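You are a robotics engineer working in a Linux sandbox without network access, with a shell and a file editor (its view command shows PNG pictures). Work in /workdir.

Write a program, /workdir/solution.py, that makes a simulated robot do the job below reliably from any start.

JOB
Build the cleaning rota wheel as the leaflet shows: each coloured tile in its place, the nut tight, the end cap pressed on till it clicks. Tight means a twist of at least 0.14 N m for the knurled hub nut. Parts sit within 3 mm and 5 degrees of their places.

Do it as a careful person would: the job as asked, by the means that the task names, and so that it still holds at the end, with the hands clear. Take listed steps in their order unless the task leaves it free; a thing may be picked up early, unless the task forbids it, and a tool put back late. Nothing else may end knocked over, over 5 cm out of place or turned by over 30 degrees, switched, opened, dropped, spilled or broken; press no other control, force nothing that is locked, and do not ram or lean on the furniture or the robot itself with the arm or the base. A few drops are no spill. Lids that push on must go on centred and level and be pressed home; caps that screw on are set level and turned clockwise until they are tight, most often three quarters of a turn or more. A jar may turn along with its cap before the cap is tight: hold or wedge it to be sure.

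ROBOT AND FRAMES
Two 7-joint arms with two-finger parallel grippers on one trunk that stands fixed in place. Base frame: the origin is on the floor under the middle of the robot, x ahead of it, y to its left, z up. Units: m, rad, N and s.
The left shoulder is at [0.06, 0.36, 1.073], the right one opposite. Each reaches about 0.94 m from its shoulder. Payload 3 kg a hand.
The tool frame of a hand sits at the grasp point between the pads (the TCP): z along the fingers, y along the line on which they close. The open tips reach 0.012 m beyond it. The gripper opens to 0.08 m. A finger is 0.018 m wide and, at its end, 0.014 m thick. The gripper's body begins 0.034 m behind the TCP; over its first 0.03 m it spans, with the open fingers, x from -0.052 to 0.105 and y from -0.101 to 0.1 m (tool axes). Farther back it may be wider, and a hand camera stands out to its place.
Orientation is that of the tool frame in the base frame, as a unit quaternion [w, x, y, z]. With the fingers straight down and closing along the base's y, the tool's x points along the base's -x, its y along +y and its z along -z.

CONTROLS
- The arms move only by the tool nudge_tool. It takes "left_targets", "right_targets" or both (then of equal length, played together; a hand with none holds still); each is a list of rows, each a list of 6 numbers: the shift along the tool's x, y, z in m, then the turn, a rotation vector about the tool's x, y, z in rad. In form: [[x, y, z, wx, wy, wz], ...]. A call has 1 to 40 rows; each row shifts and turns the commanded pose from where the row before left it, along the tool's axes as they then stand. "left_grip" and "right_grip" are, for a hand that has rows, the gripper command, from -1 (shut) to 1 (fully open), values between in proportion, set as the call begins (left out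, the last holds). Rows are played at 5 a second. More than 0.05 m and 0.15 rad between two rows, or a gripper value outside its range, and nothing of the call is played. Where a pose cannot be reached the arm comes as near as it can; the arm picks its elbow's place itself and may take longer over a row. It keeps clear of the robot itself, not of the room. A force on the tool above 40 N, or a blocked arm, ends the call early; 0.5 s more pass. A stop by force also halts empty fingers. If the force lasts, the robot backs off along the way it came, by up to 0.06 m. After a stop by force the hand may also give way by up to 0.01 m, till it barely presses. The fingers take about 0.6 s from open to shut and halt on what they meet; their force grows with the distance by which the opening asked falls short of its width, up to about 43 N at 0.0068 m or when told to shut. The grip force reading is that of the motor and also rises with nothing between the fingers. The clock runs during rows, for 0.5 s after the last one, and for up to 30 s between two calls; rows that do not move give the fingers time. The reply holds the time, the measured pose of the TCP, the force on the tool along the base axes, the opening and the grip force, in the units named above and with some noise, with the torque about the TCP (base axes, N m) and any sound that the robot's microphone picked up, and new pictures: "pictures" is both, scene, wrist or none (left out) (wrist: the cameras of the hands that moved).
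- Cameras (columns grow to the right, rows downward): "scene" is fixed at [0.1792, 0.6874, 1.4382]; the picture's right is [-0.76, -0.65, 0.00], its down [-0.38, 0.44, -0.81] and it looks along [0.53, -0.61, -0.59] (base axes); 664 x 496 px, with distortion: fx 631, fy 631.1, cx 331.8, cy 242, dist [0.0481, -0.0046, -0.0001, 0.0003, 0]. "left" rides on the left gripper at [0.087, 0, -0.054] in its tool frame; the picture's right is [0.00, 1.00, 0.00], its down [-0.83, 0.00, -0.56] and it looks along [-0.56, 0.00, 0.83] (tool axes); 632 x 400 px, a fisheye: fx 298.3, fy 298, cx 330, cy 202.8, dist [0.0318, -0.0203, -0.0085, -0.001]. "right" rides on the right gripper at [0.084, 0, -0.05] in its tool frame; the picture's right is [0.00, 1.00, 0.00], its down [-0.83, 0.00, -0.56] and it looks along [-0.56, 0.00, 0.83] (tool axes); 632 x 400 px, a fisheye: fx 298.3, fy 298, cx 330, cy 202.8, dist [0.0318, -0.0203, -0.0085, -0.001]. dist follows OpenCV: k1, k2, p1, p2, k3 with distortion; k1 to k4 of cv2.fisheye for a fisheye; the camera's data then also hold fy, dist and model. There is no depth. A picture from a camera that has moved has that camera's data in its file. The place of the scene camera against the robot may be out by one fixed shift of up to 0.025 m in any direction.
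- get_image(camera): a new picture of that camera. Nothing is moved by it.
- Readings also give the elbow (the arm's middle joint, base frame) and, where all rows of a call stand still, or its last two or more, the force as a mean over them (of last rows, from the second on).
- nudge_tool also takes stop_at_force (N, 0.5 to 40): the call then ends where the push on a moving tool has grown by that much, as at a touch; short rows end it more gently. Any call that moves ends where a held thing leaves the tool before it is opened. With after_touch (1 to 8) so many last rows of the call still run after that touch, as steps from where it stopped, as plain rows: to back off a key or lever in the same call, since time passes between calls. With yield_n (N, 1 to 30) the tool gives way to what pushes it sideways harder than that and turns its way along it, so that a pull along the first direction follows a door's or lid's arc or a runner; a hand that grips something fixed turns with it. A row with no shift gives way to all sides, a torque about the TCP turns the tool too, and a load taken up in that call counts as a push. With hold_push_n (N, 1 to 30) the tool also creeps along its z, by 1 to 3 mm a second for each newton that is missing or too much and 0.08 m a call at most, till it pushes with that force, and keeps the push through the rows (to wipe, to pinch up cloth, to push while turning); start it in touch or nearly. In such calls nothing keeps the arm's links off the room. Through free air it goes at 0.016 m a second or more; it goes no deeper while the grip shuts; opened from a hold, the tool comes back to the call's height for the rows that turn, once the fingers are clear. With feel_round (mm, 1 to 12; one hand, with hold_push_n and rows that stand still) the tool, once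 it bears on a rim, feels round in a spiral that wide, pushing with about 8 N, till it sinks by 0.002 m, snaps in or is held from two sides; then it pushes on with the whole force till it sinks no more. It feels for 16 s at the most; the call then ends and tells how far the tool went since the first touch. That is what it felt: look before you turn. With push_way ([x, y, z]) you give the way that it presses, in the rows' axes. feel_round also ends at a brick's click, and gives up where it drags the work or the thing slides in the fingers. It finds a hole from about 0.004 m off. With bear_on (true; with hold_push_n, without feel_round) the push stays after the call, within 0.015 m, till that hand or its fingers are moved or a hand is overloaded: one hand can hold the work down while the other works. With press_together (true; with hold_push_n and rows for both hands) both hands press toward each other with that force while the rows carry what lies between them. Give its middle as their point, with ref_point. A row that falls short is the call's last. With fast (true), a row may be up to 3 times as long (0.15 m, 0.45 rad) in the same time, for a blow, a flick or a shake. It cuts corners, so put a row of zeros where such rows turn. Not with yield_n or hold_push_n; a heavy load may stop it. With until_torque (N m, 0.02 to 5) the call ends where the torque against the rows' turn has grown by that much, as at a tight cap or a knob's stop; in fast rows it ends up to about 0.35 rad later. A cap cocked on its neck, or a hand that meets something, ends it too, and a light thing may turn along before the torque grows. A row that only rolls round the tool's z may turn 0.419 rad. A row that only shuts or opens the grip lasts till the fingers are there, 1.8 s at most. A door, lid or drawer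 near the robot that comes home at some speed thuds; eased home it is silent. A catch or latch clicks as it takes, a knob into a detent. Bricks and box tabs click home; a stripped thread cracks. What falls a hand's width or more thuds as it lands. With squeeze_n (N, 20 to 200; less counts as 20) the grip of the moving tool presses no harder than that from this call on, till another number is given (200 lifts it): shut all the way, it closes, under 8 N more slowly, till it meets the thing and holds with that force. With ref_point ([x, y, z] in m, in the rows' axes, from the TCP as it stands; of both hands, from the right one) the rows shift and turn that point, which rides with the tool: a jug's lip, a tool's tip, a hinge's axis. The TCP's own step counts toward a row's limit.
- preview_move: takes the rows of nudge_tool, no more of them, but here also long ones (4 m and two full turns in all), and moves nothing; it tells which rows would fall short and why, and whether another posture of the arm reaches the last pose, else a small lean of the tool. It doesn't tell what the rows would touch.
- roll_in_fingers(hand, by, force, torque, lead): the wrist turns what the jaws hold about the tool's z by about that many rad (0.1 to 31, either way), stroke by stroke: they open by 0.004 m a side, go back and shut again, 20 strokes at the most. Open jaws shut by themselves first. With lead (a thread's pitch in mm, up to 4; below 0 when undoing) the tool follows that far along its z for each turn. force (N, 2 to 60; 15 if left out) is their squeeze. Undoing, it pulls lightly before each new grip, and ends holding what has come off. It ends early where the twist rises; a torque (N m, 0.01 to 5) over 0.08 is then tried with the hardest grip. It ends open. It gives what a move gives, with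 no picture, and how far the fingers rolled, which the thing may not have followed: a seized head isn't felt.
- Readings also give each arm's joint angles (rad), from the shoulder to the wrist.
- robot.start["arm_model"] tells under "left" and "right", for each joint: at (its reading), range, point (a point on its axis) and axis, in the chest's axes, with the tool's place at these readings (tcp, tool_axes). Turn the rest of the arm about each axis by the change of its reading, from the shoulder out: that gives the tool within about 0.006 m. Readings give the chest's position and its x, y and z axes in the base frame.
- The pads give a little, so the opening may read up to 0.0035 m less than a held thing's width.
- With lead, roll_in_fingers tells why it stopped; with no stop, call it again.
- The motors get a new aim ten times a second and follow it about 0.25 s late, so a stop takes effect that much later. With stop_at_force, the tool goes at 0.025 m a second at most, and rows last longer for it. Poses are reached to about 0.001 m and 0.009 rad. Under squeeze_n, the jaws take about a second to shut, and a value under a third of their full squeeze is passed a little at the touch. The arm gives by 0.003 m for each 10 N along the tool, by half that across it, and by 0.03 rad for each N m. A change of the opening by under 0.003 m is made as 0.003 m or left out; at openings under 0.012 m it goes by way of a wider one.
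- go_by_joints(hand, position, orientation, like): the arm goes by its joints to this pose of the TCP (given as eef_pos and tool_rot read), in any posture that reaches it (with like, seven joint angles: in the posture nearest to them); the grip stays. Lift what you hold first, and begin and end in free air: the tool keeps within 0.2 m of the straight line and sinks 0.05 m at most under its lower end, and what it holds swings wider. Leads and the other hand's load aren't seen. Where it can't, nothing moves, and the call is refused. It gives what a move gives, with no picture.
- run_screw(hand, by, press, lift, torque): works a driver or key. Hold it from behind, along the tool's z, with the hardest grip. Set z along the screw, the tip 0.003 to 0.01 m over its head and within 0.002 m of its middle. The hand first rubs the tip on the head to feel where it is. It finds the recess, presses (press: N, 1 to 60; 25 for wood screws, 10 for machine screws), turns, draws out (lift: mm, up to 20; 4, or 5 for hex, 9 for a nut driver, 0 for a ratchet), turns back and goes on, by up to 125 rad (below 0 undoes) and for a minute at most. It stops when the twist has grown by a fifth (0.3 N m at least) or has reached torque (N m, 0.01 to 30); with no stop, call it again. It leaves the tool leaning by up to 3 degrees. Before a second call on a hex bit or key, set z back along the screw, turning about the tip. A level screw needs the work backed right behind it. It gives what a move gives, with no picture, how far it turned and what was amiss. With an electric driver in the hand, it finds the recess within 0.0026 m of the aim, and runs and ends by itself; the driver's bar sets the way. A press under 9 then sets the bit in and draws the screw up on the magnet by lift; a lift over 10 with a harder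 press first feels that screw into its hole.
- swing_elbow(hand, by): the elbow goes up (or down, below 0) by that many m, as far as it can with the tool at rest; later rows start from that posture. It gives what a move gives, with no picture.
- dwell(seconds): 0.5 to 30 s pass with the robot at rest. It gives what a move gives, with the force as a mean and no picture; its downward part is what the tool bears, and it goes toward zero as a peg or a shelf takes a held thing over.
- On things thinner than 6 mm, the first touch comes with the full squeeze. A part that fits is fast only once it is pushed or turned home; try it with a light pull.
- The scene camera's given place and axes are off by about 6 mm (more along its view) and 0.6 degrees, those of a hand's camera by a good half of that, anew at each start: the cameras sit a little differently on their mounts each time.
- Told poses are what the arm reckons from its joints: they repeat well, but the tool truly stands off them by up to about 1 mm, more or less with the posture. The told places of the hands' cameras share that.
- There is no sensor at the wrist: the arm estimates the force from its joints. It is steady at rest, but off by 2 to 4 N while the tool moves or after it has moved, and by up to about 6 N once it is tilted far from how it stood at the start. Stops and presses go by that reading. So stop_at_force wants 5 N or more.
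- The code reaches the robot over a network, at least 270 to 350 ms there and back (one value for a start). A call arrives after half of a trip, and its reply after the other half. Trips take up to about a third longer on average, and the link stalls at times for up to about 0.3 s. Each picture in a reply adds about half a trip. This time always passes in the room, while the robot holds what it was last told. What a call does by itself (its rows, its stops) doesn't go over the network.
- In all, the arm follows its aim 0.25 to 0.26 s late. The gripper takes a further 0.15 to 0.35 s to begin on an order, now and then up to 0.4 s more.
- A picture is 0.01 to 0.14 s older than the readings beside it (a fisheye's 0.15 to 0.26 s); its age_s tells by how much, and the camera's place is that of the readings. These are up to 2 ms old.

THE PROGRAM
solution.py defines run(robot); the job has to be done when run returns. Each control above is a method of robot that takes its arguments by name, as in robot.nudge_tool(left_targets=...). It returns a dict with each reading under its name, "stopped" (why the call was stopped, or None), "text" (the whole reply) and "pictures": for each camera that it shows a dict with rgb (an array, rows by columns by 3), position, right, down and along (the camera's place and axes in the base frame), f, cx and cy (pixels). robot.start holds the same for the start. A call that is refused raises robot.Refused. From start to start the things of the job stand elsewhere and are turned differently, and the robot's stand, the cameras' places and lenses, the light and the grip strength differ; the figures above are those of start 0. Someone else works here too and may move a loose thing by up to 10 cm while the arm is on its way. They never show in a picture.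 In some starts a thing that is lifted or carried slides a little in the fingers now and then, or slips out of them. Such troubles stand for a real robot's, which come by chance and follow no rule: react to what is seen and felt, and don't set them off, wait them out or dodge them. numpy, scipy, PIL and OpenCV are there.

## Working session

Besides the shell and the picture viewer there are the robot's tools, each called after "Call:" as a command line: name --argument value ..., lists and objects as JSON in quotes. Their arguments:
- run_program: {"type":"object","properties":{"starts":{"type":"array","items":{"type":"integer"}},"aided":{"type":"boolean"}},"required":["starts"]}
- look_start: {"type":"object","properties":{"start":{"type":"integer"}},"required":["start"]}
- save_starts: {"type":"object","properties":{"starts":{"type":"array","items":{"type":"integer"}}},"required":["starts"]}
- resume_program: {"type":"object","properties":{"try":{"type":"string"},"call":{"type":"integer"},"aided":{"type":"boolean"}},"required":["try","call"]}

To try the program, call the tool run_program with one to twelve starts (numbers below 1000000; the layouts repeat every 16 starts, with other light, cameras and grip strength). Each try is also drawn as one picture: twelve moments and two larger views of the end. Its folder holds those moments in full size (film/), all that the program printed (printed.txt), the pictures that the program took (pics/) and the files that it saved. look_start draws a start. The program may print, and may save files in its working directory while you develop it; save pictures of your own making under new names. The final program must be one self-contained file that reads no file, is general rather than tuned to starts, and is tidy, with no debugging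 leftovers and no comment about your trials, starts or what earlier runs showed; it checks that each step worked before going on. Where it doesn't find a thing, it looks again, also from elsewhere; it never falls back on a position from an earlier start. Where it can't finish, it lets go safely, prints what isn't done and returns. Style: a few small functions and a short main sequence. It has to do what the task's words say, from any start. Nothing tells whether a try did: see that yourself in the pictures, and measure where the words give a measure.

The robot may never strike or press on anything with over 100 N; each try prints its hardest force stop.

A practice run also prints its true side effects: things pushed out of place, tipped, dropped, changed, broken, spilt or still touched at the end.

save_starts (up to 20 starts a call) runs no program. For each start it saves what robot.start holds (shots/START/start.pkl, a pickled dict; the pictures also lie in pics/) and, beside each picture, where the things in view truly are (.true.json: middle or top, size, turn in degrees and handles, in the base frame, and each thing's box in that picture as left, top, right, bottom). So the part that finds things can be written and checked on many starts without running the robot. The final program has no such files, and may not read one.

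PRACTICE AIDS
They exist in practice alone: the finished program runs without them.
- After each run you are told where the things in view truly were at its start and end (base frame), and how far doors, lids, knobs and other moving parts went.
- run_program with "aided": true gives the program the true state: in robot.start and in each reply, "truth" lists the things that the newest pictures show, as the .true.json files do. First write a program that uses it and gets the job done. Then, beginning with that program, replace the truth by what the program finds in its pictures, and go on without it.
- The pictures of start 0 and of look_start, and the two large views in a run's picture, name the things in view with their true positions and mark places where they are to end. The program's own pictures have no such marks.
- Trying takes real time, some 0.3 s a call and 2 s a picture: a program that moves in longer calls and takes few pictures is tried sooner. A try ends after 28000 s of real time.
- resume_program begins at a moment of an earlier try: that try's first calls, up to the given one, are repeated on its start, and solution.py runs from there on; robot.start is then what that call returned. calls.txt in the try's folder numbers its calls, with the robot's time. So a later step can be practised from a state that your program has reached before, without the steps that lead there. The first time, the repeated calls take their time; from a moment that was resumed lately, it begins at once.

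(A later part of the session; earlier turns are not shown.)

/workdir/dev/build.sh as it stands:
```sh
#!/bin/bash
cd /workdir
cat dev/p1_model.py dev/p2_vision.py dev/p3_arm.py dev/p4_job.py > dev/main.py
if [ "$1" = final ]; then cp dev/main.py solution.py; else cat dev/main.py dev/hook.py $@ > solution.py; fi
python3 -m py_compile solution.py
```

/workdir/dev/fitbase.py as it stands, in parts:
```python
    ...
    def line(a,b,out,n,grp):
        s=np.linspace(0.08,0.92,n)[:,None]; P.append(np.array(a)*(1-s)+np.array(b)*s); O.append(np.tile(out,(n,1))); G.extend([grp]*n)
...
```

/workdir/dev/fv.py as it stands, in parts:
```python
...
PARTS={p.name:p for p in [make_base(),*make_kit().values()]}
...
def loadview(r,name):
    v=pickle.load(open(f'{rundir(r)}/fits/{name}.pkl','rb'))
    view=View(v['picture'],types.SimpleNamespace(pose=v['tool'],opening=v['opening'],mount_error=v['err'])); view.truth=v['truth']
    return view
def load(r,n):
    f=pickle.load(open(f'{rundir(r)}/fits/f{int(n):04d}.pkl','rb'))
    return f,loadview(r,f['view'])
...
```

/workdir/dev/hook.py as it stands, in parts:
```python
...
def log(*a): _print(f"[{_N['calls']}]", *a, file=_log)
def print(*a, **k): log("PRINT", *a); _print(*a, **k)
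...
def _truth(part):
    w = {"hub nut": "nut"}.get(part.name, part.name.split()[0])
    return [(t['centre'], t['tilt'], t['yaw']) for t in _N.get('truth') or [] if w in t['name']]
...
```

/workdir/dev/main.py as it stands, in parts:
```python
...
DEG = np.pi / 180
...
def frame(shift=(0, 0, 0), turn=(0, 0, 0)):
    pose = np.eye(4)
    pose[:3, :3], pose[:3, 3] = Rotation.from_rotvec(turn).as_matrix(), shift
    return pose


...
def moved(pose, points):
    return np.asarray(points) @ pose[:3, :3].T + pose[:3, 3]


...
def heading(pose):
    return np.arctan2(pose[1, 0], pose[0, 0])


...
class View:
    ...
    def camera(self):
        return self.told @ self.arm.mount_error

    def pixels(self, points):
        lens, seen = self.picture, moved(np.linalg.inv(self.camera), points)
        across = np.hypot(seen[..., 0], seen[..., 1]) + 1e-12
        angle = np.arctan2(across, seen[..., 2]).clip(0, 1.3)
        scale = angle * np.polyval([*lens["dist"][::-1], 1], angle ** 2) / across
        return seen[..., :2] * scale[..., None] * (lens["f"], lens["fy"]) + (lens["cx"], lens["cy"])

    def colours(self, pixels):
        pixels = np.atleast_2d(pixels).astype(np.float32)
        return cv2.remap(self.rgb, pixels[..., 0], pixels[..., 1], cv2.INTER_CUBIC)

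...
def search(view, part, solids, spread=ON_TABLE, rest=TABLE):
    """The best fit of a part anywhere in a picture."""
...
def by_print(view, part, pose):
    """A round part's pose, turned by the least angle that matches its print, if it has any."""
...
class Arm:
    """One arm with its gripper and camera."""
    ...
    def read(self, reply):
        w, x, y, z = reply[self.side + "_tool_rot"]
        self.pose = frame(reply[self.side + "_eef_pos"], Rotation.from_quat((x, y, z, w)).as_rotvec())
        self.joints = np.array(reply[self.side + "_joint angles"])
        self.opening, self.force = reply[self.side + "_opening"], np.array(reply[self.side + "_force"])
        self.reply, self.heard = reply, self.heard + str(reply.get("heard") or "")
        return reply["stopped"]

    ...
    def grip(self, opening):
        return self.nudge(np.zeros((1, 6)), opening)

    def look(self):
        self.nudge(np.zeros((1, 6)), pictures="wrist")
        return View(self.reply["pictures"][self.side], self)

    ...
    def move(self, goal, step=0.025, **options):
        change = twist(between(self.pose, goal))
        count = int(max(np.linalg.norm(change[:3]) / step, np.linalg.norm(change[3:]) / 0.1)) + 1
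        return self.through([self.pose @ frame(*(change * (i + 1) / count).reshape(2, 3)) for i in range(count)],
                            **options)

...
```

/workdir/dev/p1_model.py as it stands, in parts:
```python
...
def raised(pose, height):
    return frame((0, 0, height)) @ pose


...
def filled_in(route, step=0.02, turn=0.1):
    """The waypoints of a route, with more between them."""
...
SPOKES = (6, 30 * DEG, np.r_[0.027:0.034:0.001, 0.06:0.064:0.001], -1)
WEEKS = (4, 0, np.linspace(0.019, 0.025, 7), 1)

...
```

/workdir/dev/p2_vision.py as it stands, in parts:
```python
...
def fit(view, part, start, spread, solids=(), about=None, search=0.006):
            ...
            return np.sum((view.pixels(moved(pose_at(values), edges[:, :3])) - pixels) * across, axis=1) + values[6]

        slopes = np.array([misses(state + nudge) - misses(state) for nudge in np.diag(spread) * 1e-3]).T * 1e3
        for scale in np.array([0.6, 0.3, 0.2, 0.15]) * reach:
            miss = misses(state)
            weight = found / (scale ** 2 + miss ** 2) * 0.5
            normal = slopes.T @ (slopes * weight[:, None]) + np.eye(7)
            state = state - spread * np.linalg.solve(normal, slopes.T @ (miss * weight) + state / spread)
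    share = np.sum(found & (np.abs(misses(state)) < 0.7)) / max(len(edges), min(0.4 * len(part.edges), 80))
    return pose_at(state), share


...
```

```bash
cd /workdir; cat > dev/t_ins.py <<'E'
import re,glob,sys
for d in sorted(sum([glob.glob(f'/workdir/runs/{int(r):03d}_*') for r in sys.argv[1:]],[])):
    cur=None
    for l in open(d+'/log.txt'):
        if '> insert' in l: cur=dict(name=None,z=[])
        elif cur is not None:
            m=re.search(r'fit#\d+ (.*?) share=\S+ at \[\s*(\S+)\s+(\S+)\s+(\S+?)\s*\].*r\[(.*?)\] held',l)
            if m: cur['name']=m.group(1); cur['pz']=float(m.group(4)); cur['r']=m.group(5)
            m=re.search(r"t=\S+ \[(\S+), (\S+), (\S+)\] F \[(.*?)\]",l)
            if m and "'stop_at_force': 6" in l:
                row=re.search(r'stopped in row (\d)',l)
                cur['z'].append(f"{cur['pz']-cur['tz']+float(m.group(3))*1e3-754:.1f}"+(f"(s{row.group(1)})" if row else ""))
            elif m and 'stop_at_force' not in l: cur['tz']=float(m.group(3))*1e3
            if '< insert' in l or 'put_back' in l:
                if cur['name'] and 'tile' in cur['name'] and (len(cur['z'])>1 or '(' in ''.join(cur['z'])): print(d[-11:],cur['name'],cur['z'],cur['r'])
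                cur=None
        m=re.search(r"t=\S+ \[(\S+), (\S+), (\S+)\]",l)
        if m: last=float(m.group(3))*1e3
        if cur is not None and 'tz' not in cur: cur['tz']=last
E
python3 dev/t_ins.py 14 16 20 21 22; grep -h -A1 "room number wheel share.*held" runs/0{16,20,21,22}*/log.txt | grep "base share" | cut -c1-150; python3 dev/fv.py 22:20 89
```

```text
/014_start2 orange tile ['4.5(s4)', '1.6(s5)'] -0.63  0.31 -0.25
/016_start3 green tile ['-0.3(s5)'] 0.15 0.03 0.6 
/016_start7 green tile ['0.0(s5)'] -0.26 -0.27  0.3 
/016_start7 orange tile ['3.7(s5)']  1.04  0.11 -0.08
/016_start7 orange tile ['2.2(s5)'] 3.09 0.2  0.17
020_start10 green tile ['0.0(s5)']  0.59 -0.1   0.28
020_start11 green tile ['2.0(s5)'] -0.74 -0.45 -0.18
020_start12 blue tile ['2.7(s5)', '1.1'] -0.31 -0.17  0.14
020_start14 red tile ['1.0(s5)']  0.77 -0.14 -0.02
020_start14 orange tile ['4.0(s5)', '1.0'] -0.89  0.43 -0.03
021_start15 red tile ['1.2(s5)']  0.24 -0.35 -0.02
021_start15 purple tile ['3.0(s5)'] -1.27 -0.47 -0.32
022_start17 orange tile ['0.4(s5)'] -1.04  0.05 -0.07
022_start18 orange tile ['2.2(s5)', '1.8(s5)'] 0.14 0.35 0.13
022_start19 purple tile ['0.4(s5)']  1.75 -0.07  0.8 
022_start20 blue tile ['1.0(s5)'] -0.64  0.23 -0.28
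022_start20 green tile ['1.9(s5)']  0.71 -0.   -0.04
022_start20 orange tile ['2.9(s5)', '2.4(s5)', '3.8(s5)', '6.3(s3)', '0.9'] -1.43  0.38 -0.2 
022_start21 orange tile ['4.8(s4)', '0.9'] -0.86  0.16 -0.21
022_start22 purple tile ['0.9(s5)'] -0.89 -0.6  -0.37
022_start22 orange tile ['4.8(s4)', '4.2(s5)', '5.8(s5)', '4.6(s5)', '1.0'] -1.22  0.2  -0.08
[242]   fit#98 base share=0.99 at [673.73  51.9  739.89] h=4.8 tilt=0.0 change [ 0.27  1.65 -0.46] r[ 0.   -0.01  0.42]
[289]   fit#136 base share=0.80 at [722.79  43.72 740.  ] h=7.9 tilt=0.1 change [ 0.06  1.66 -0.17] r[ 0.02 -0.08  0.13]
[225]   fit#89 base share=1.00 at [671.31  49.92 739.94] h=-13.1 tilt=0.1 change [ 0.76 -0.17 -0.47] r[-0.01 -0.05 -0.09]
[232]   fit#91 base share=1.00 at [671.51  49.95 739.74] h=-13.1 tilt=0.1 change [ 0.19  0.08 -0.19] r[ 0.03 -0.02 -0.  ]
[231]   fit#78 base share=1.00 at [671.51  51.23 739.86] h=-15.6 tilt=0.1 change [-0.97  1.04 -0.55] r[ 0.09 -0.06 -0.21]
[223]   fit#78 base share=0.96 at [672.99  53.23 739.95] h=-10.1 tilt=0.1 change [ 0.02  1.02 -0.47] r[ 0.08 -0.08  0.2 ]
[242]   fit#87 base share=0.98 at [668.44  48.67 740.16] h=3.7 tilt=0.1 change [-1.45  0.01 -0.3 ] r[ 0.04 -0.08 -0.08]
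[279]   fit#104 base share=0.80 at [669.67  48.74 740.27] h=1.1 tilt=0.1 change [ 0.75 -2.45 -0.31] r[ 0.   -0.08 -0.13]
[237]   fit#83 base share=0.98 at [670.19  51.28 739.76] h=2.3 tilt=0.1 change [ 0.62 -0.65 -0.43] r[ 0.06 -0.05  0.22]
[252]   fit#104 base share=0.90 at [693.97  52.7  740.05] h=5.0 tilt=0.2 change [ 0.45  1.32 -0.59] r[ 0.08 -0.07 -0.26]
[269]   fit#108 base share=0.57 at [671.23  49.44 740.14] h=-7.2 tilt=0.1 change [-0.92  0.87 -0.09] r[ 0.02 -0.05  0.13]
[302]   fit#120 base share=1.00 at [672.36  49.58 739.84] h=-7.2 tilt=0.0 change [0.62 0.76 0.4 ] r[ 0.07  0.02 -0.03]
[263]   fit#102 base share=1.00 at [672.61  51.98 740.  ] h=-6.7 tilt=0.0 change [-0.54  0.81 -0.46] r[ 0.07 -0.08  0.26]
[227]   fit#80 base share=0.59 at [694.13  42.31 740.31] h=-5.8 tilt=0.2 change [-0.22 -0.28 -0.34] r[ 0.01 -0.06 -0.05]
[252]   fit#99 base share=0.96 at [670.04  51.25 739.84] h=4.3 tilt=0.1 change [-0.61 -0.08 -0.8 ] r[ 0.11 -0.09 -0.04]
[253]   fit#89 base share=0.49 at [671.55  51.32 740.28] h=4.4 tilt=0.2 change [-0.89  0.84 -0.08] r[ 0.01 -0.01 -0.09]
[281]   fit#105 base share=0.50 at [671.29  51.5  740.18] h=4.4 tilt=0.1 change [-0.02  0.16  0.42] r[ 0.01 -0.01 -0.02]
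[309]   fit#122 base share=0.53 at [670.97  51.15 740.04] h=4.4 tilt=0.1 change [-0.43 -0.38  0.2 ] r[-0.01  0.01 -0.03]
[315]   fit#142 base share=0.82 at [672.12  50.79 740.08] h=5.6 tilt=0.1 change [-0.27 -0.38 -0.32] r[ 0.06 -0.02 -0.07]
[294]   fit#124 base share=0.55 at [672.38  52.02 740.12] h=5.5 tilt=0.1 change [ 0.24  2.1  -0.21] r[ 0.04 -0.03 -0.04]
89 base was 0.49 now 0.49 [671.55  51.32 740.28] tilt 0.2
```

View /tmp/v.png

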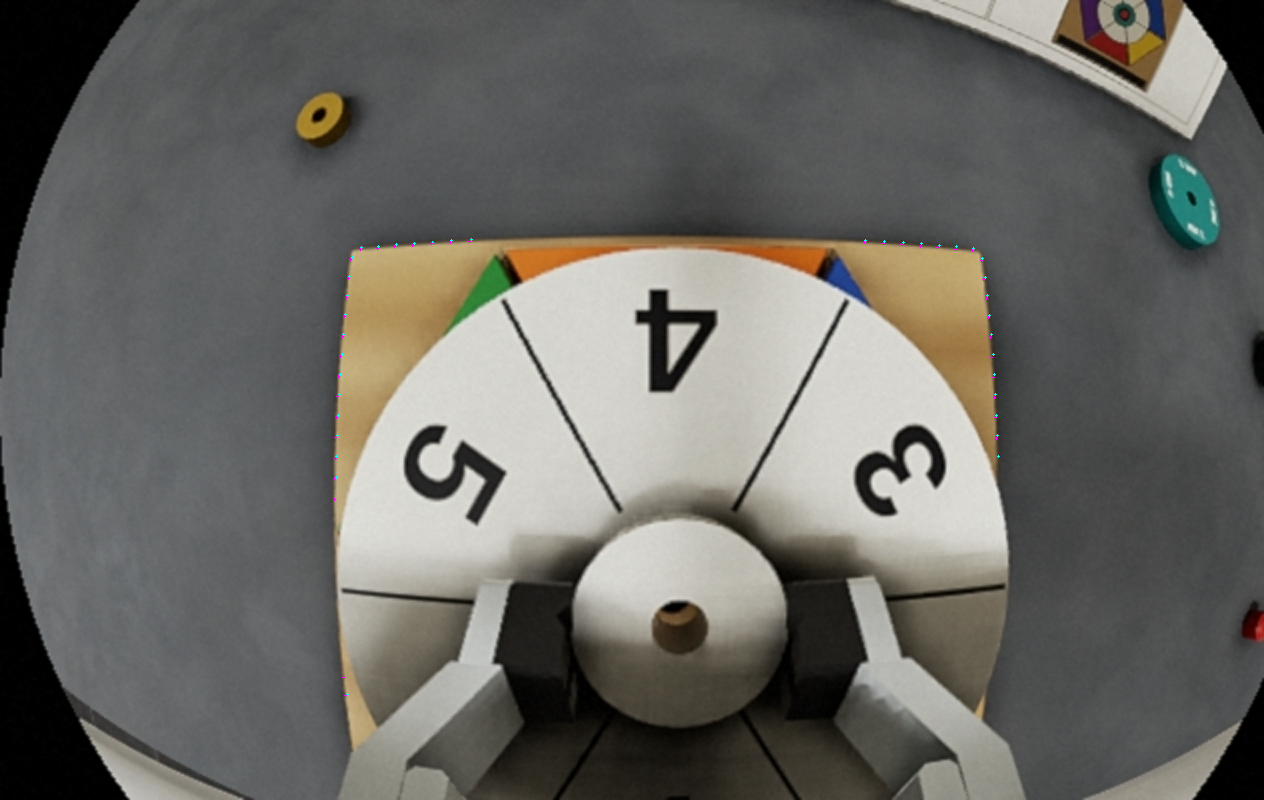

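```bash
cd /workdir; cat > dev/t_print.py <<'E'
import sys; sys.argv=sys.argv[:1]; __name__='x'
exec(open('/workdir/dev/fv.py').read())
ims=[]
for name,key,mod in (('week disc','week',90),('room number wheel','room',60)):
  out=[]
  for d in sorted(glob.glob('/workdir/runs/0[12][0146]_*')):
    r=d.split('/')[-1][:3]+':'+d.split('start')[-1]
    for fn in sorted(glob.glob(d+'/fits/f*.pkl')):
        f=pickle.load(open(fn,'rb'))
        if f['name']!=name or f['share']<0.93 or f['about'] is not None: continue
        view=loadview(r,f['view'])
        t=[t for t in view.truth or [] if key in t['name']]
        if not t: continue
        dist=np.linalg.norm(view.camera[:3,3]-f['pose'][:3,3])
        if dist>0.25: continue
        p=by_print(view,PARTS[name],f['pose'])
        e=(heading(p)/DEG-t[0]['yaw']-90+mod/2)%mod-mod/2
        out.append((round(float(f['pose'][2,3]),2),round(float(e),1)))
        if key=='week' and len(ims)<6:
            g=np.dstack([*np.mgrid[-.03:.03:200j,-.03:.03:200j],np.full((200,200),PARTS[name].face)])
            P=frame(f['pose'][:3,3],(0,0,(t[0]['yaw']+90)*DEG))
            im=view.colours(view.pixels(moved(P,g))).clip(0,255).astype(np.uint8).copy()
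            cv2.line(im,(100,0),(100,199),(255,0,0),1); cv2.line(im,(0,100),(199,100),(255,0,0),1)
            ims.append(cv2.resize(im[::-1,::-1],None,fx=2,fy=2))
  print(name,sorted(out))
cv2.imwrite('/tmp/v.png',np.vstack([np.hstack(ims[:3]),np.hstack(ims[3:6])])[...,::-1])
E
python3 dev/t_print.py
```

```text
week disc [(0.74, -3.1), (0.74, -2.9), (0.74, -2.7), (0.74, -2.6), (0.74, -2.4), (0.74, -2.4), (0.74, -2.4), (0.74, -2.2), (0.74, -2.2), (0.74, -2.2), (0.74, -2.1), (0.74, -1.9), (0.74, -1.9), (0.74, -1.9), (0.79, -3.3), (0.79, -2.9), (0.79, -2.9), (0.79, -2.7), (0.79, -2.7), (0.79, -2.6), (0.79, -2.4), (0.79, -2.4), (0.79, -2.3), (0.79, -2.3), (0.79, -1.5), (0.79, -1.4)]
room number wheel [(0.74, -0.6), (0.74, -0.5), (0.74, -0.5), (0.74, -0.1), (0.74, -0.1), (0.74, 0.0), (0.74, -0.0), (0.74, 0.1), (0.74, 0.1), (0.74, 0.1), (0.74, 0.2), (0.74, 0.2), (0.74, 0.3), (0.74, 0.3), (0.74, 0.3), (0.74, 0.5), (0.77, -0.4), (0.77, -0.3), (0.77, -0.3), (0.77, -0.2), (0.77, -0.2), (0.77, -0.1), (0.77, 0.2), (0.77, 0.3), (0.77, 0.5), (0.77, 0.5), (0.77, 3.8), (0.77, 6.5)]
```

View /tmp/v.png

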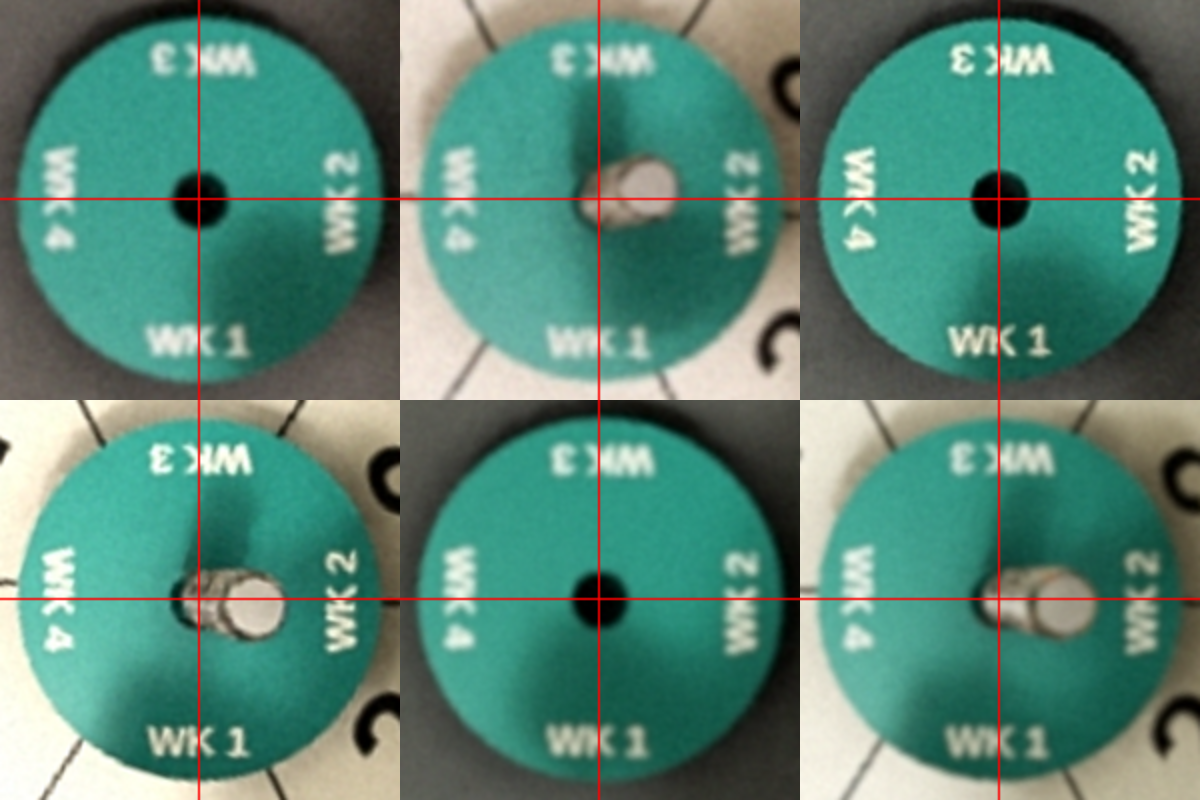

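```bash
cd /workdir; python3 - <<'E'
import re
def sub(f,a,b):
    s=open(f).read(); assert s.count(a)==1,(f,a,s.count(a)); open(f,'w').write(s.replace(a,b))
sub('dev/p1_model.py','WEEKS = (4, 0, np','WEEKS = (4, -2.4 * DEG, np')
sub('dev/p2_vision.py','min(0.4 * len(part.edges), 80)','min(0.4 * len(part.edges), 50)')
E
cat > dev/slip.py <<'E'
# ---- stress test: each chosen part is let go once somewhere on its way to its seat
_S = dict(plan=None, did=set(), rng=None)
_pick = pick
def pick(plan):
    _S['plan'] = plan
    return _pick(plan)
_follow = Arm.follow
def _follow2(arm, route):
    plan, _S['plan'] = _S['plan'], None
    if _S['rng'] is None: _S['rng'] = np.random.default_rng(int(abs(arm.robot.start['left_eef_pos'][0]) * 1e4) + int(arm.robot.start['pictures']['scene']['rgb'].sum()) % 1000)
    if plan is None or not plan.seating or plan.part.name in _S['did'] or not _WHICH(plan.part):
        return _follow(arm, route)
    _S['did'].add(plan.part.name)
    way = filled_in(route, 0.01)
    n = int(len(way) * _S['rng'].uniform(_FROM, 1))
    _follow(arm, list(way[:n + 1:2]))
    log("=== SLIP", plan.part.name, n, len(way))
    arm.grip(plan.part.width + 0.008); arm.move(raised(arm.pose, 0.03)); arm.grip(0); arm.look()
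    log("=== SLIPPED TO", _truth(plan.part))
    return "slipped"
Arm.follow = _follow2
_WHICH = lambda part: not part.is_tile or _S['rng'].uniform() < 0.5
_FROM = 0.45
E
dev/build.sh dev/slip.py; grep -n "slipped out\|leaves\|left the" runs/022_start21/log.txt runs/020*/log.txt | cut -c1-300
```

```text
runs/022_start21/log.txt:131:[89]   . nudge l 18  t=181.8 [0.6337, 0.3306, 0.8018] F [0.6, 0.9, 2.0] op 0.0  stopped in row 7 (left hand): the held thing left the tool; the commanded pose is now the measured one
runs/022_start21/log.txt:136:[91] PRINT the yellow tile slipped out on its way; looking again
runs/020_start12/log.txt:443:[300]   . nudge r 23  t=623.1 [0.6879, -0.1843, 0.7976] F [1.2, -0.7, 0.3] op 0.0  stopped in row 9 (right hand): the held thing left the tool; the commanded pose is now the measured one
runs/020_start12/log.txt:448:[302] PRINT the hub nut slipped out on its way; looking again
```

Call:
run_program --starts '[1,2,3,4]' --aided true

```text
start 1: the program ran to its end; ended at 655 s after 270 calls; force stops 0; side effects: none; picture: runs/023_start1/film.png
truly, at the start (base frame, m): rota base middle [0.689, 0.061, 0.79], turned -96.0 degrees; red chore tile middle [0.764, 0.313, 0.748], turned -93.0 degrees; yellow chore tile middle [0.587, 0.285, 0.748], turned -92.0 degrees; blue chore tile middle [0.687, -0.173, 0.748], turned -102.0 degrees; orange chore tile middle [0.772, -0.168, 0.748], turned -75.0 degrees; green chore tile middle [0.696, 0.31, 0.748], turned -89.0 degrees; purple chore tile middle [0.582, -0.167, 0.748], turned -71.0 degrees; spacer bush middle [0.845, -0.134, 0.749], turned -98.0 degrees; room number wheel middle [0.902, 0.369, 0.749], turned -72.0 degrees; week disc middle [0.823, -0.286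, 0.746], turned -108.0 degrees; brass collar middle [0.866, 0.107, 0.745], turned -105.0 degrees; knurled hub nut middle [0.733, -0.29, 0.748], turned -117.0 degrees; end cap middle [0.618, -0.334, 0.748], turned -109.0 degrees
truly, at the end (base frame, m): rota base middle [0.689, 0.061, 0.79], turned -96.0 degrees; red chore tile middle [0.764, 0.313, 0.748], turned -93.0 degrees; yellow chore tile middle [0.587, 0.285, 0.748], turned -92.0 degrees; blue chore tile middle [0.659, -0.102, 0.748], turned -19.0 degrees; orange chore tile middle [0.772, -0.168, 0.748], turned -75.0 degrees; green chore tile middle [0.696, 0.31, 0.748], turned -89.0 degrees; purple chore tile middle [0.592, -0.22, 0.748], turned -59.0 degrees; spacer bush middle [0.845, -0.134, 0.749], turned -98.0 degrees; room number wheel middle [0.902, 0.369, 0.749], turned -72.0 degrees; week disc middle [0.823, -0.286, 0.746], turned -108.0 degrees; brass collar middle [0.866, 0.107, 0.745], turned -105.0 degrees; knurled hub nut middle [0.733, -0.29, 0.748], turned -117.0 degrees; end cap middle [0.618, -0.334, 0.748], turned -109.0 degrees
the blue tile slipped out on its way; looking again
no hand can get at the blue tile; looking again
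no hand can get at the blue tile; looking again
no hand can get at the blue tile; looking again
no hand can get at the blue tile; looking again
no hand can get at the blue tile; looking again
no hand can get at the blue tile; looking again
Stopped because no hand can get at the blue tile. Not done: blue tile not in place, yellow tile not in place, red tile not in place, purple tile not in place, green tile not in place, orange tile not in place, spacer bush not in place, room number wheel not in place, week disc not in place, brass collar not in place, hub nut not in place, end cap not in place, nut not tight, cap not clicked on.

start 2: the program ran to its end; ended at 1915 s after 864 calls; force stops 0; side effects: none; picture: runs/023_start2/film.png
truly, at the start (base frame, m): rota base middle [0.684, 0.045, 0.79], turned -96.0 degrees; red chore tile middle [0.759, 0.298, 0.748], turned -80.0 degrees; yellow chore tile middle [0.573, 0.277, 0.748], turned -112.0 degrees; blue chore tile middle [0.696, -0.185, 0.748], turned -91.0 degrees; orange chore tile middle [0.767, -0.191, 0.748], turned -86.0 degrees; green chore tile middle [0.681, 0.3, 0.748], turned -84.0 degrees; purple chore tile middle [0.623, -0.192, 0.748], turned -83.0 degrees; spacer bush middle [0.88, -0.112, 0.749], turned -112.0 degrees; room number wheel middle [0.89, 0.368, 0.749], turned -105.0 degrees; week disc middle [0.849, -0.277, 0.746], turned -97.0 degrees; brass collar middle [0.832, 0.23, 0.745], turned -86.0 degrees; knurled hub nut middle [0.857, -0.183, 0.748], turned -98.0 degrees; end cap middle [0.555, -0.198, 0.748], turned -104.0 degrees
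truly, at the end (base frame, m): rota base middle [0.658, 0.049, 0.79], turned -92.0 degrees; red chore tile middle [0.587, 0.051, 0.762], turned -92.0 degrees; yellow chore tile middle [0.625, -0.022, 0.762], turned -32.0 degrees; blue chore tile middle [0.707, -0.025, 0.762], turned 28.0 degrees; orange chore tile middle [0.752, 0.045, 0.762], turned 88.0 degrees; green chore tile middle [0.714, 0.118, 0.762], turned 148.0 degrees; purple chore tile middle [0.631, 0.121, 0.762], turned -152.0 degrees; spacer bush middle [0.668, -0.028, 0.779], turned -109.0 degrees; room number wheel middle [0.89, 0.368, 0.749], turned -105.0 degrees; week disc middle [0.849, -0.277, 0.746], turned -97.0 degrees; brass collar middle [0.832, 0.23, 0.745], turned -86.0 degrees; knurled hub nut middle [0.857, -0.183, 0.748], turned -98.0 degrees; end cap middle [0.555, -0.198, 0.748], turned -104.0 degrees
the yellow tile slipped out on its way; looking again
the yellow tile slipped out on its way; looking again
the green tile slipped out on its way; looking again
no hand can get at the green tile; looking again
no hand can get at the green tile; looking again
no hand can get at the green tile; looking again
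no hand can get at the green tile; looking again
the orange tile slipped out on its way; looking again
the spacer bush slipped out on its way; looking again
the spacer bush is not to be seen; looking again
the spacer bush is not to be seen; looking again
the spacer bush is not to be seen; looking again
the spacer bush is not to be seen; looking again
the spacer bush is not to be seen; looking again
the spacer bush is not to be seen; looking again
Stopped because the spacer bush is not to be seen. Not done: spacer bush not in place, room number wheel not in place, week disc not in place, brass collar not in place, hub nut not in place, end cap not in place, nut not tight, cap not clicked on.

start 3: the program ran to its end; ended at 2011 s after 845 calls; force stops 0; side effects: none; picture: runs/023_start3/film.png
truly, at the start (base frame, m): rota base middle [0.7, 0.052, 0.79], turned -86.0 degrees; red chore tile middle [0.773, 0.289, 0.748], turned -83.0 degrees; yellow chore tile middle [0.598, 0.285, 0.748], turned -97.0 degrees; blue chore tile middle [0.693, -0.199, 0.748], turned -88.0 degrees; orange chore tile middle [0.772, -0.183, 0.748], turned -95.0 degrees; green chore tile middle [0.679, 0.269, 0.748], turned -95.0 degrees; purple chore tile middle [0.612, -0.18, 0.748], turned -97.0 degrees; spacer bush middle [0.877, -0.049, 0.749], turned -89.0 degrees; room number wheel middle [0.899, 0.344, 0.749], turned -94.0 degrees; week disc middle [0.845, -0.231, 0.746], turned -88.0 degrees; brass collar middle [0.882, 0.146, 0.745], turned -97.0 degrees; knurled hub nut middle [0.801, -0.336, 0.748], turned -75.0 degrees; end cap middle [0.664, -0.288, 0.748], turned -88.0 degrees
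truly, at the end (base frame, m): rota base middle [0.66, 0.05, 0.79], turned -86.0 degrees; red chore tile middle [0.59, 0.044, 0.762], turned -86.0 degrees; yellow chore tile middle [0.637, -0.023, 0.762], turned -25.0 degrees; blue chore tile middle [0.719, -0.017, 0.762], turned 34.0 degrees; orange chore tile middle [0.755, 0.057, 0.762], turned 94.0 degrees; green chore tile middle [0.708, 0.125, 0.762], turned 154.0 degrees; purple chore tile middle [0.626, 0.119, 0.762], turned -146.0 degrees; room number wheel middle [0.672, 0.05, 0.781], turned -87.0 degrees; week disc middle [0.672, 0.051, 0.797], turned -86.0 degrees; brass collar middle [0.604, 0.172, 0.759], turned -148.0 degrees; knurled hub nut middle [0.801, -0.336, 0.748], turned -75.0 degrees; end cap middle [0.664, -0.288, 0.748], turned -88.0 degrees
the yellow tile is not where it was; looking again
the yellow tile slipped out on its way; looking again
the red tile slipped out on its way; looking again
the spacer bush slipped out on its way; looking again
the room number wheel slipped out on its way; looking again
the week disc slipped out on its way; looking again
the brass collar slipped out on its way; looking again
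the brass collar is not to be seen; looking again
the brass collar is not to be seen; looking again
the brass collar is not to be seen; looking again
the brass collar is not to be seen; looking again
the brass collar is not to be seen; looking again
the brass collar is not to be seen; looking again
Stopped because the brass collar is not to be seen. Not done: brass collar not in place, hub nut not in place, end cap not in place, nut not tight, cap not clicked on.

start 4: the program ran to its end; ended at 1126 s after 533 calls; force stops 0; side effects: none; picture: runs/023_start4/film.png
truly, at the start (base frame, m): rota base middle [0.736, 0.055, 0.79], turned -88.0 degrees; red chore tile middle [0.784, 0.307, 0.748], turned -87.0 degrees; yellow chore tile middle [0.602, 0.331, 0.748], turned -87.0 degrees; blue chore tile middle [0.696, -0.181, 0.748], turned -95.0 degrees; orange chore tile middle [0.77, -0.164, 0.748], turned -94.0 degrees; green chore tile middle [0.702, 0.305, 0.748], turned -71.0 degrees; purple chore tile middle [0.603, -0.19, 0.748], turned -75.0 degrees; spacer bush middle [0.832, -0.144, 0.749], turned -84.0 degrees; room number wheel middle [0.944, 0.291, 0.749], turned -91.0 degrees; week disc middle [0.861, -0.227, 0.746], turned -98.0 degrees; brass collar middle [0.847, 0.229, 0.745], turned -97.0 degrees; knurled hub nut middle [0.777, -0.303, 0.748], turned -91.0 degrees; end cap middle [0.622, -0.302, 0.748], turned -88.0 degrees
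truly, at the end (base frame, m): rota base middle [0.66, 0.051, 0.79], turned -84.0 degrees; red chore tile middle [0.59, 0.043, 0.762], turned -84.0 degrees; yellow chore tile middle [0.638, -0.024, 0.762], turned -24.0 degrees; blue chore tile middle [0.719, -0.016, 0.762], turned 36.0 degrees; orange chore tile middle [0.77, -0.164, 0.748], turned -94.0 degrees; green chore tile middle [0.7, 0.213, 0.748], turned -174.0 degrees; purple chore tile middle [0.624, 0.119, 0.762], turned -144.0 degrees; spacer bush middle [0.832, -0.144, 0.749], turned -84.0 degrees; room number wheel middle [0.944, 0.291, 0.749], turned -91.0 degrees; week disc middle [0.861, -0.227, 0.746], turned -98.0 degrees; brass collar middle [0.847, 0.229, 0.745], turned -97.0 degrees; knurled hub nut middle [0.777, -0.303, 0.748], turned -91.0 degrees; end cap middle [0.622, -0.302, 0.748], turned -88.0 degrees
the yellow tile slipped out on its way; looking again
the red tile slipped out on its way; looking again
the purple tile slipped out on its way; looking again
the green tile slipped out on its way; looking again
no hand can get at the green tile; looking again
no hand can get at the green tile; looking again
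no hand can get at the green tile; looking again
no hand can get at the green tile; looking again
no hand can get at the green tile; looking again
no hand can get at the green tile; looking again
Stopped because no hand can get at the green tile. Not done: green tile not in place, orange tile not in place, spacer bush not in place, room number wheel not in place, week disc not in place, brass collar not in place, hub nut not in place, end cap not in place, nut not tight, cap not clicked on.
```

```bash
cd /workdir; for s in 1 2 3 4; do echo "=========== $s"; grep -h "===\|PRINT\|< examine\|< rough\|< free\|< plan_aside\|< best_plan\|make_way\|< slide" runs/023_start$s/log.txt | cut -c1-190 | tail -42; done
```

```text
=========== 1
[130] < free_pose middle [ 591.81 -219.89  748.61] tilt 1 toward 47 h -150 TRUE [([0.592, -0.22, 0.748], 0, -59.0)] match 0.80 views 5 cpu 1.8
[130] < examine middle [ 592.35 -219.41  748.  ] tilt 1 toward -46 h -149 TRUE [([0.592, -0.22, 0.748], 0, -59.0)] cpu 2.3
[130] < best_plan None cpu 1.2
[130] < plan_aside None cpu 0.7
[130] > make_way blue tile
[130] < plan_aside None cpu 0.4
[130] PRINT no hand can get at the blue tile; looking again
[156] < free_pose middle [ 592.06 -219.88  748.69] tilt 2 toward -171 h -150 TRUE [([0.592, -0.22, 0.748], 0, -59.0)] match 0.80 views 5 cpu 1.8
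[156] < examine middle [ 592.45 -219.31  748.  ] tilt 1 toward -56 h -149 TRUE [([0.592, -0.22, 0.748], 0, -59.0)] cpu 2.3
[156] < best_plan None cpu 1.2
[156] < plan_aside None cpu 0.7
[156] > make_way blue tile
[156] < plan_aside None cpu 0.4
[156] PRINT no hand can get at the blue tile; looking again
[186] < free_pose middle [ 592.24 -220.56  749.29] tilt 1 toward -110 h -150 TRUE [([0.592, -0.22, 0.748], 0, -59.0)] match 0.80 views 5 cpu 1.6
[186] < examine middle [ 592.4  -219.36  748.  ] tilt 1 toward -23 h -149 TRUE [([0.592, -0.22, 0.748], 0, -59.0)] cpu 2.1
[186] < best_plan None cpu 1.1
[186] < plan_aside None cpu 0.7
[186] > make_way blue tile
[186] < plan_aside None cpu 0.5
[186] PRINT no hand can get at the blue tile; looking again
[212] < free_pose middle [ 591.81 -219.88  749.09] tilt 0 toward 175 h -149 TRUE [([0.592, -0.22, 0.748], 0, -59.0)] match 0.80 views 5 cpu 1.8
[212] < examine middle [ 592.33 -219.34  748.  ] tilt 1 toward -22 h -149 TRUE [([0.592, -0.22, 0.748], 0, -59.0)] cpu 2.2
[212] < best_plan None cpu 1.1
[212] < plan_aside None cpu 0.7
[212] > make_way blue tile
[212] < plan_aside None cpu 0.4
[212] PRINT no hand can get at the blue tile; looking again
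[238] < free_pose middle [ 592.01 -219.84  748.75] tilt 0 toward -21 h -150 TRUE [([0.592, -0.22, 0.748], 0, -59.0)] match 0.80 views 5 cpu 2.1
[238] < examine middle [ 592.29 -219.39  747.99] tilt 2 toward 46 h -150 TRUE [([0.592, -0.22, 0.748], 0, -59.0)] cpu 2.5
[238] < best_plan None cpu 1.2
[238] < plan_aside None cpu 0.7
[238] > make_way blue tile
[238] < plan_aside None cpu 0.4
[238] PRINT no hand can get at the blue tile; looking again
[268] < free_pose middle [ 592.08 -220.08  749.2 ] tilt 1 toward -32 h -149 TRUE [([0.592, -0.22, 0.748], 0, -59.0)] match 0.80 views 5 cpu 1.5
[268] < examine middle [ 592.45 -219.38  748.  ] tilt 1 toward -157 h -149 TRUE [([0.592, -0.22, 0.748], 0, -59.0)] cpu 2.0
[268] < best_plan None cpu 1.1
[268] < plan_aside None cpu 0.6
[268] > make_way blue tile
[268] < plan_aside None cpu 0.4
[268] PRINT Stopped because no hand can get at the blue tile. Not done: blue tile not in place, yellow tile not in place, red tile not in place, purple tile not in place, green tile not in p
=========== 2
[451] < best_plan right take [ 0.77 -0.19  0.76] aim -86->-210 lean 15->15 roll 0 back 0.000 open 0.060 lift 0.04 seating False goal [ 0.67 -0.22] cost 2.8 q [ 0.3   0.76 -0.01  1.34 -0.28  
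[464] < best_plan right take [ 0.69 -0.23  0.76] aim 150->85 lean 30->30 roll 0 back 0.016 open 0.060 lift 0.04 seating True goal [0.76 0.  ] cost 0.3 q [-0.02  0.72  0.18  1.41  0.2   1.45 
[473] === SLIP orange tile 17 31
[477] === SLIPPED TO [([0.735, -0.138, 0.76], 12, 83.0)]
[479] PRINT the orange tile slipped out on its way; looking again
[503] < free_pose middle [ 736.17 -139.22  757.76] tilt 10 toward -90 h -8 TRUE [([0.735, -0.138, 0.76], 12, 83.0)] match 0.80 views 5 cpu 1.3
[503] < examine middle [ 735.17 -138.07  760.69] tilt 12 toward -92 h -7 TRUE [([0.735, -0.138, 0.76], 12, 83.0)] cpu 1.8
[503] < plan_aside right take [ 0.74 -0.14  0.77] aim -97->-90 lean 3->15 roll -1 back 0.000 open 0.060 lift 0.04 seating False goal [ 0.75 -0.22] cost 0.1 q [ 0.29  0.67  0.04  1.46 -0.08  
[535] < free_pose middle [ 752.74 -222.59  747.51] tilt 4 toward 4 h -0 TRUE [([0.752, -0.22, 0.748], 0, 90.0)] match 0.81 views 5 cpu 1.9
[535] < examine middle [ 752.35 -220.76  748.  ] tilt 0 toward 38 h 0 TRUE [([0.752, -0.22, 0.748], 0, 90.0)] cpu 2.3
[535] < best_plan right take [ 0.75 -0.24  0.76] aim 90->85 lean 30->30 roll -0 back 0.016 open 0.060 lift 0.04 seating True goal [0.75 0.  ] cost 0.1 q [-0.03  0.65  0.13  1.59  0.56  0.95 
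[552] < best_plan right take [ 0.88 -0.11  0.76] aim 30->31 lean 35->35 roll -0 back 0.004 open 0.055 lift 0.07 seating True goal [0.67 0.01] cost 3.1 q [ 0.08  0.98  0.28  1.24 -0.11  0.36 
[561] === SLIP spacer bush 30 57
[565] === SLIPPED TO [([0.668, -0.066, 0.779], 0, -112.0)]
[567] PRINT the spacer bush slipped out on its way; looking again
[605] < free_pose middle [667.58 -53.88 764.97] tilt 88 toward 84 h -5 TRUE [([0.668, -0.066, 0.779], 0, -112.0)] match 0.32 views 5 cpu 3.2
[605] < examine middle [667.58 -53.88 764.97] tilt 88 toward 84 h -5 TRUE [([0.668, -0.066, 0.779], 0, -112.0)] cpu 3.6
[605] < plan_aside None cpu 1.3
[605] > make_way spacer bush
[616] < slide_base checkpoint 616 cpu 0.1
[635] < free_pose middle [932.15 372.23 764.95] tilt 30 toward 115 h 3 TRUE [([0.668, -0.028, 0.779], 0, -109.0)] match 0.27 views 3 cpu 1.6
[635] < examine None cpu 2.0
[635] < make_way <class 'NoneType'> cpu 3.6
[635] PRINT the spacer bush is not to be seen; looking again
[672] < free_pose middle [667.09 -12.37 762.64] tilt 93 toward -96 h -6 TRUE [([0.668, -0.028, 0.779], 0, -109.0)] match 0.23 views 5 cpu 2.4
[672] < examine None cpu 2.8
[672] PRINT the spacer bush is not to be seen; looking again
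[710] < free_pose middle [667.08 -12.34 762.4 ] tilt 87 toward 85 h -5 TRUE [([0.668, -0.028, 0.779], 0, -109.0)] match 0.23 views 5 cpu 2.1
[710] < examine None cpu 2.5
[710] PRINT the spacer bush is not to be seen; looking again
[748] < free_pose middle [666.8  -12.97 763.88] tilt 87 toward 84 h -6 TRUE [([0.668, -0.028, 0.779], 0, -109.0)] match 0.24 views 5 cpu 2.1
[748] < examine None cpu 2.4
[748] PRINT the spacer bush is not to be seen; looking again
[786] < free_pose middle [666.95 -12.73 763.4 ] tilt 87 toward 84 h -5 TRUE [([0.668, -0.028, 0.779], 0, -109.0)] match 0.24 views 5 cpu 2.4
[786] < examine None cpu 2.7
[786] PRINT the spacer bush is not to be seen; looking again
[824] < free_pose middle [666.85 -12.65 763.62] tilt 93 toward -95 h -6 TRUE [([0.668, -0.028, 0.779], 0, -109.0)] match 0.24 views 5 cpu 3.0
[824] < examine None cpu 3.4
[824] PRINT the spacer bush is not to be seen; looking again
[862] < free_pose middle [667.15 -12.61 763.03] tilt 87 toward 84 h -5 TRUE [([0.668, -0.028, 0.779], 0, -109.0)] match 0.24 views 5 cpu 3.1
[862] < examine None cpu 3.5
[862] PRINT Stopped because the spacer bush is not to be seen. Not done: spacer bush not in place, room number wheel not in place, week disc not in place, brass collar not in place, hub nut 
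=========== 3
[499] < best_plan right take [ 0.85 -0.24  0.76] aim 75->79 lean 40->40 roll 0 back 0.004 open 0.071 lift 0.04 seating True goal [0.67 0.05] cost 0.4 q [ 0.11  0.91 -0.1   1.2   0.92  1.01  
[509] === SLIP week disc 31 53
[513] === SLIPPED TO [([0.669, -0.1, 0.754], 18, -83.0)]
[515] PRINT the week disc slipped out on its way; looking again
[541] < free_pose middle [ 669.64 -102.87  755.1 ] tilt 22 toward -86 h 7 TRUE [([0.669, -0.1, 0.754], 18, -83.0)] match 0.81 views 5 cpu 1.9
[541] < examine middle [ 669.79 -101.43  754.73] tilt 19 toward -87 h 5 TRUE [([0.669, -0.1, 0.754], 18, -83.0)] cpu 2.3
[541] < plan_aside right take [ 0.67 -0.1   0.76] aim -85->-85 lean -4->15 roll 1 back 0.002 open 0.071 lift 0.04 seating False goal [ 0.64 -0.14] cost 0.1 q [ 0.28  0.51  0.12  1.79  0.01  
[573] < free_pose middle [ 638.37 -139.51  748.29] tilt 6 toward -6 h 5 TRUE [([0.637, -0.138, 0.746], 0, -82.0)] match 0.80 views 5 cpu 1.7
[573] < examine middle [ 638.43 -139.13  746.  ] tilt 1 toward 112 h 7 TRUE [([0.637, -0.138, 0.746], 0, -82.0)] cpu 2.2
[573] < best_plan right take [ 0.64 -0.14  0.76] aim 112->109 lean 40->40 roll 0 back 0.004 open 0.071 lift 0.04 seating True goal [0.67 0.05] cost 0.2 q [0.   0.52 0.21 1.84 0.68 1.05 0.96]
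[589] < best_plan left take [0.88 0.15 0.76] aim -15->-62 lean 40->40 roll -0 back 0.004 open 0.042 lift 0.04 seating True goal [0.67 0.05] cost 1.5 q [-0.04  0.98  0.36  1.31 -0.74  0.24 -2
[599] === SLIP brass collar 35 52
[603] === SLIPPED TO [([0.604, 0.172, 0.759], 180, -148.0)]
[605] PRINT the brass collar slipped out on its way; looking again
[623] < rough_pose middle [764.  30. 779.] tilt 0 toward 0 h 0 TRUE [([0.604, 0.172, 0.759], 180, -148.0)] cpu 8.4
[639] < free_pose middle [768.26  22.99 775.53] tilt 33 toward -123 h -4 TRUE [([0.604, 0.172, 0.759], 180, -148.0)] match 0.28 views 5 cpu 1.6
[639] < examine None cpu 2.0
[639] PRINT the brass collar is not to be seen; looking again
[657] < rough_pose middle [764.  28. 779.] tilt 0 toward 0 h 0 TRUE [([0.604, 0.172, 0.759], 180, -148.0)] cpu 7.9
[673] < free_pose middle [767.25  23.03 773.75] tilt 31 toward -119 h -3 TRUE [([0.604, 0.172, 0.759], 180, -148.0)] match 0.28 views 5 cpu 1.3
[673] < examine None cpu 1.7
[673] PRINT the brass collar is not to be seen; looking again
[691] < rough_pose middle [762.  30. 779.] tilt 0 toward 0 h 0 TRUE [([0.604, 0.172, 0.759], 180, -148.0)] cpu 7.7
[707] < free_pose middle [768.93  22.63 773.82] tilt 26 toward -120 h -3 TRUE [([0.604, 0.172, 0.759], 180, -148.0)] match 0.29 views 5 cpu 1.5
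[707] < examine None cpu 2.0
[707] PRINT the brass collar is not to be seen; looking again
[725] < rough_pose middle [764.  28. 779.] tilt 0 toward 0 h 0 TRUE [([0.604, 0.172, 0.759], 180, -148.0)] cpu 7.5
[741] < free_pose middle [767.31  22.7  774.67] tilt 33 toward -125 h -5 TRUE [([0.604, 0.172, 0.759], 180, -148.0)] match 0.28 views 5 cpu 1.7
[741] < examine None cpu 2.1
[741] PRINT the brass collar is not to be seen; looking again
[759] < rough_pose middle [764.  28. 779.] tilt 0 toward 0 h 0 TRUE [([0.604, 0.172, 0.759], 180, -148.0)] cpu 7.4
[775] < free_pose middle [766.96  23.14 773.86] tilt 36 toward -122 h -5 TRUE [([0.604, 0.172, 0.759], 180, -148.0)] match 0.28 views 5 cpu 1.4
[775] < examine None cpu 1.8
[775] PRINT the brass collar is not to be seen; looking again
[793] < rough_pose middle [768.  26. 779.] tilt 0 toward 0 h 0 TRUE [([0.604, 0.172, 0.759], 180, -148.0)] cpu 8.4
[809] < free_pose middle [766.97  23.37 774.6 ] tilt 30 toward -120 h -3 TRUE [([0.604, 0.172, 0.759], 180, -148.0)] match 0.26 views 5 cpu 1.6
[809] < examine None cpu 2.1
[809] PRINT the brass collar is not to be seen; looking again
[827] < rough_pose middle [764.  30. 779.] tilt 0 toward 0 h 0 TRUE [([0.604, 0.172, 0.759], 180, -148.0)] cpu 8.5
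[843] < free_pose middle [766.93  23.44 776.9 ] tilt 22 toward 0 h -0 TRUE [([0.604, 0.172, 0.759], 180, -148.0)] match 0.27 views 5 cpu 1.4
[843] < examine None cpu 1.9
[843] PRINT Stopped because the brass collar is not to be seen. Not done: brass collar not in place, hub nut not in place, end cap not in place, nut not tight, cap not clicked on.
=========== 4
[388] < best_plan None cpu 2.5
[399] < slide_base checkpoint 399 cpu 0.1
[399] < best_plan None cpu 2.7
[399] < plan_aside None cpu 2.4
[399] > make_way green tile
[399] PRINT no hand can get at the green tile; looking again
[421] < free_pose middle [700.31 213.24 748.83] tilt 5 toward -78 h 95 TRUE [([0.7, 0.213, 0.748], 0, -174.0)] match 0.79 views 5 cpu 1.6
[421] < examine middle [700.73 213.47 748.  ] tilt 0 toward 134 h 96 TRUE [([0.7, 0.213, 0.748], 0, -174.0)] cpu 2.0
[421] < best_plan None cpu 2.8
[421] < plan_aside None cpu 2.7
[421] > make_way green tile
[421] PRINT no hand can get at the green tile; looking again
[443] < free_pose middle [700.47 212.88 747.78] tilt 1 toward 149 h 95 TRUE [([0.7, 0.213, 0.748], 0, -174.0)] match 0.78 views 5 cpu 1.5
[443] < examine middle [700.63 213.57 748.  ] tilt 1 toward 123 h 95 TRUE [([0.7, 0.213, 0.748], 0, -174.0)] cpu 2.0
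[443] < best_plan None cpu 2.8
[443] < plan_aside None cpu 2.5
[443] > make_way green tile
[443] PRINT no hand can get at the green tile; looking again
[465] < free_pose middle [700.23 213.02 748.62] tilt 3 toward 85 h 95 TRUE [([0.7, 0.213, 0.748], 0, -174.0)] match 0.78 views 5 cpu 1.3
[465] < examine middle [700.71 213.49 748.  ] tilt 1 toward 126 h 95 TRUE [([0.7, 0.213, 0.748], 0, -174.0)] cpu 1.8
[465] < best_plan None cpu 2.8
[465] < plan_aside None cpu 2.6
[465] > make_way green tile
[465] PRINT no hand can get at the green tile; looking again
[487] < free_pose middle [700.71 212.94 748.01] tilt 2 toward 109 h 95 TRUE [([0.7, 0.213, 0.748], 0, -174.0)] match 0.79 views 5 cpu 1.6
[487] < examine middle [700.76 213.6  748.  ] tilt 1 toward 135 h 96 TRUE [([0.7, 0.213, 0.748], 0, -174.0)] cpu 2.0
[487] < best_plan None cpu 2.8
[487] < plan_aside None cpu 2.5
[487] > make_way green tile
[487] PRINT no hand can get at the green tile; looking again
[509] < free_pose middle [700.67 213.05 748.34] tilt 3 toward 87 h 95 TRUE [([0.7, 0.213, 0.748], 0, -174.0)] match 0.78 views 5 cpu 1.6
[509] < examine middle [700.73 213.56 748.  ] tilt 0 toward 95 h 95 TRUE [([0.7, 0.213, 0.748], 0, -174.0)] cpu 2.1
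[509] < best_plan None cpu 2.9
[509] < plan_aside None cpu 2.6
[509] > make_way green tile
[509] PRINT no hand can get at the green tile; looking again
[531] < free_pose middle [700.33 213.13 748.63] tilt 5 toward -78 h 95 TRUE [([0.7, 0.213, 0.748], 0, -174.0)] match 0.78 views 5 cpu 1.4
[531] < examine middle [700.71 213.47 748.  ] tilt 1 toward 115 h 96 TRUE [([0.7, 0.213, 0.748], 0, -174.0)] cpu 1.9
[531] < best_plan None cpu 2.9
[531] < plan_aside None cpu 2.7
[531] > make_way green tile
[531] PRINT Stopped because no hand can get at the green tile. Not done: green tile not in place, orange tile not in place, spacer bush not in place, room number wheel not in place, week dis
```

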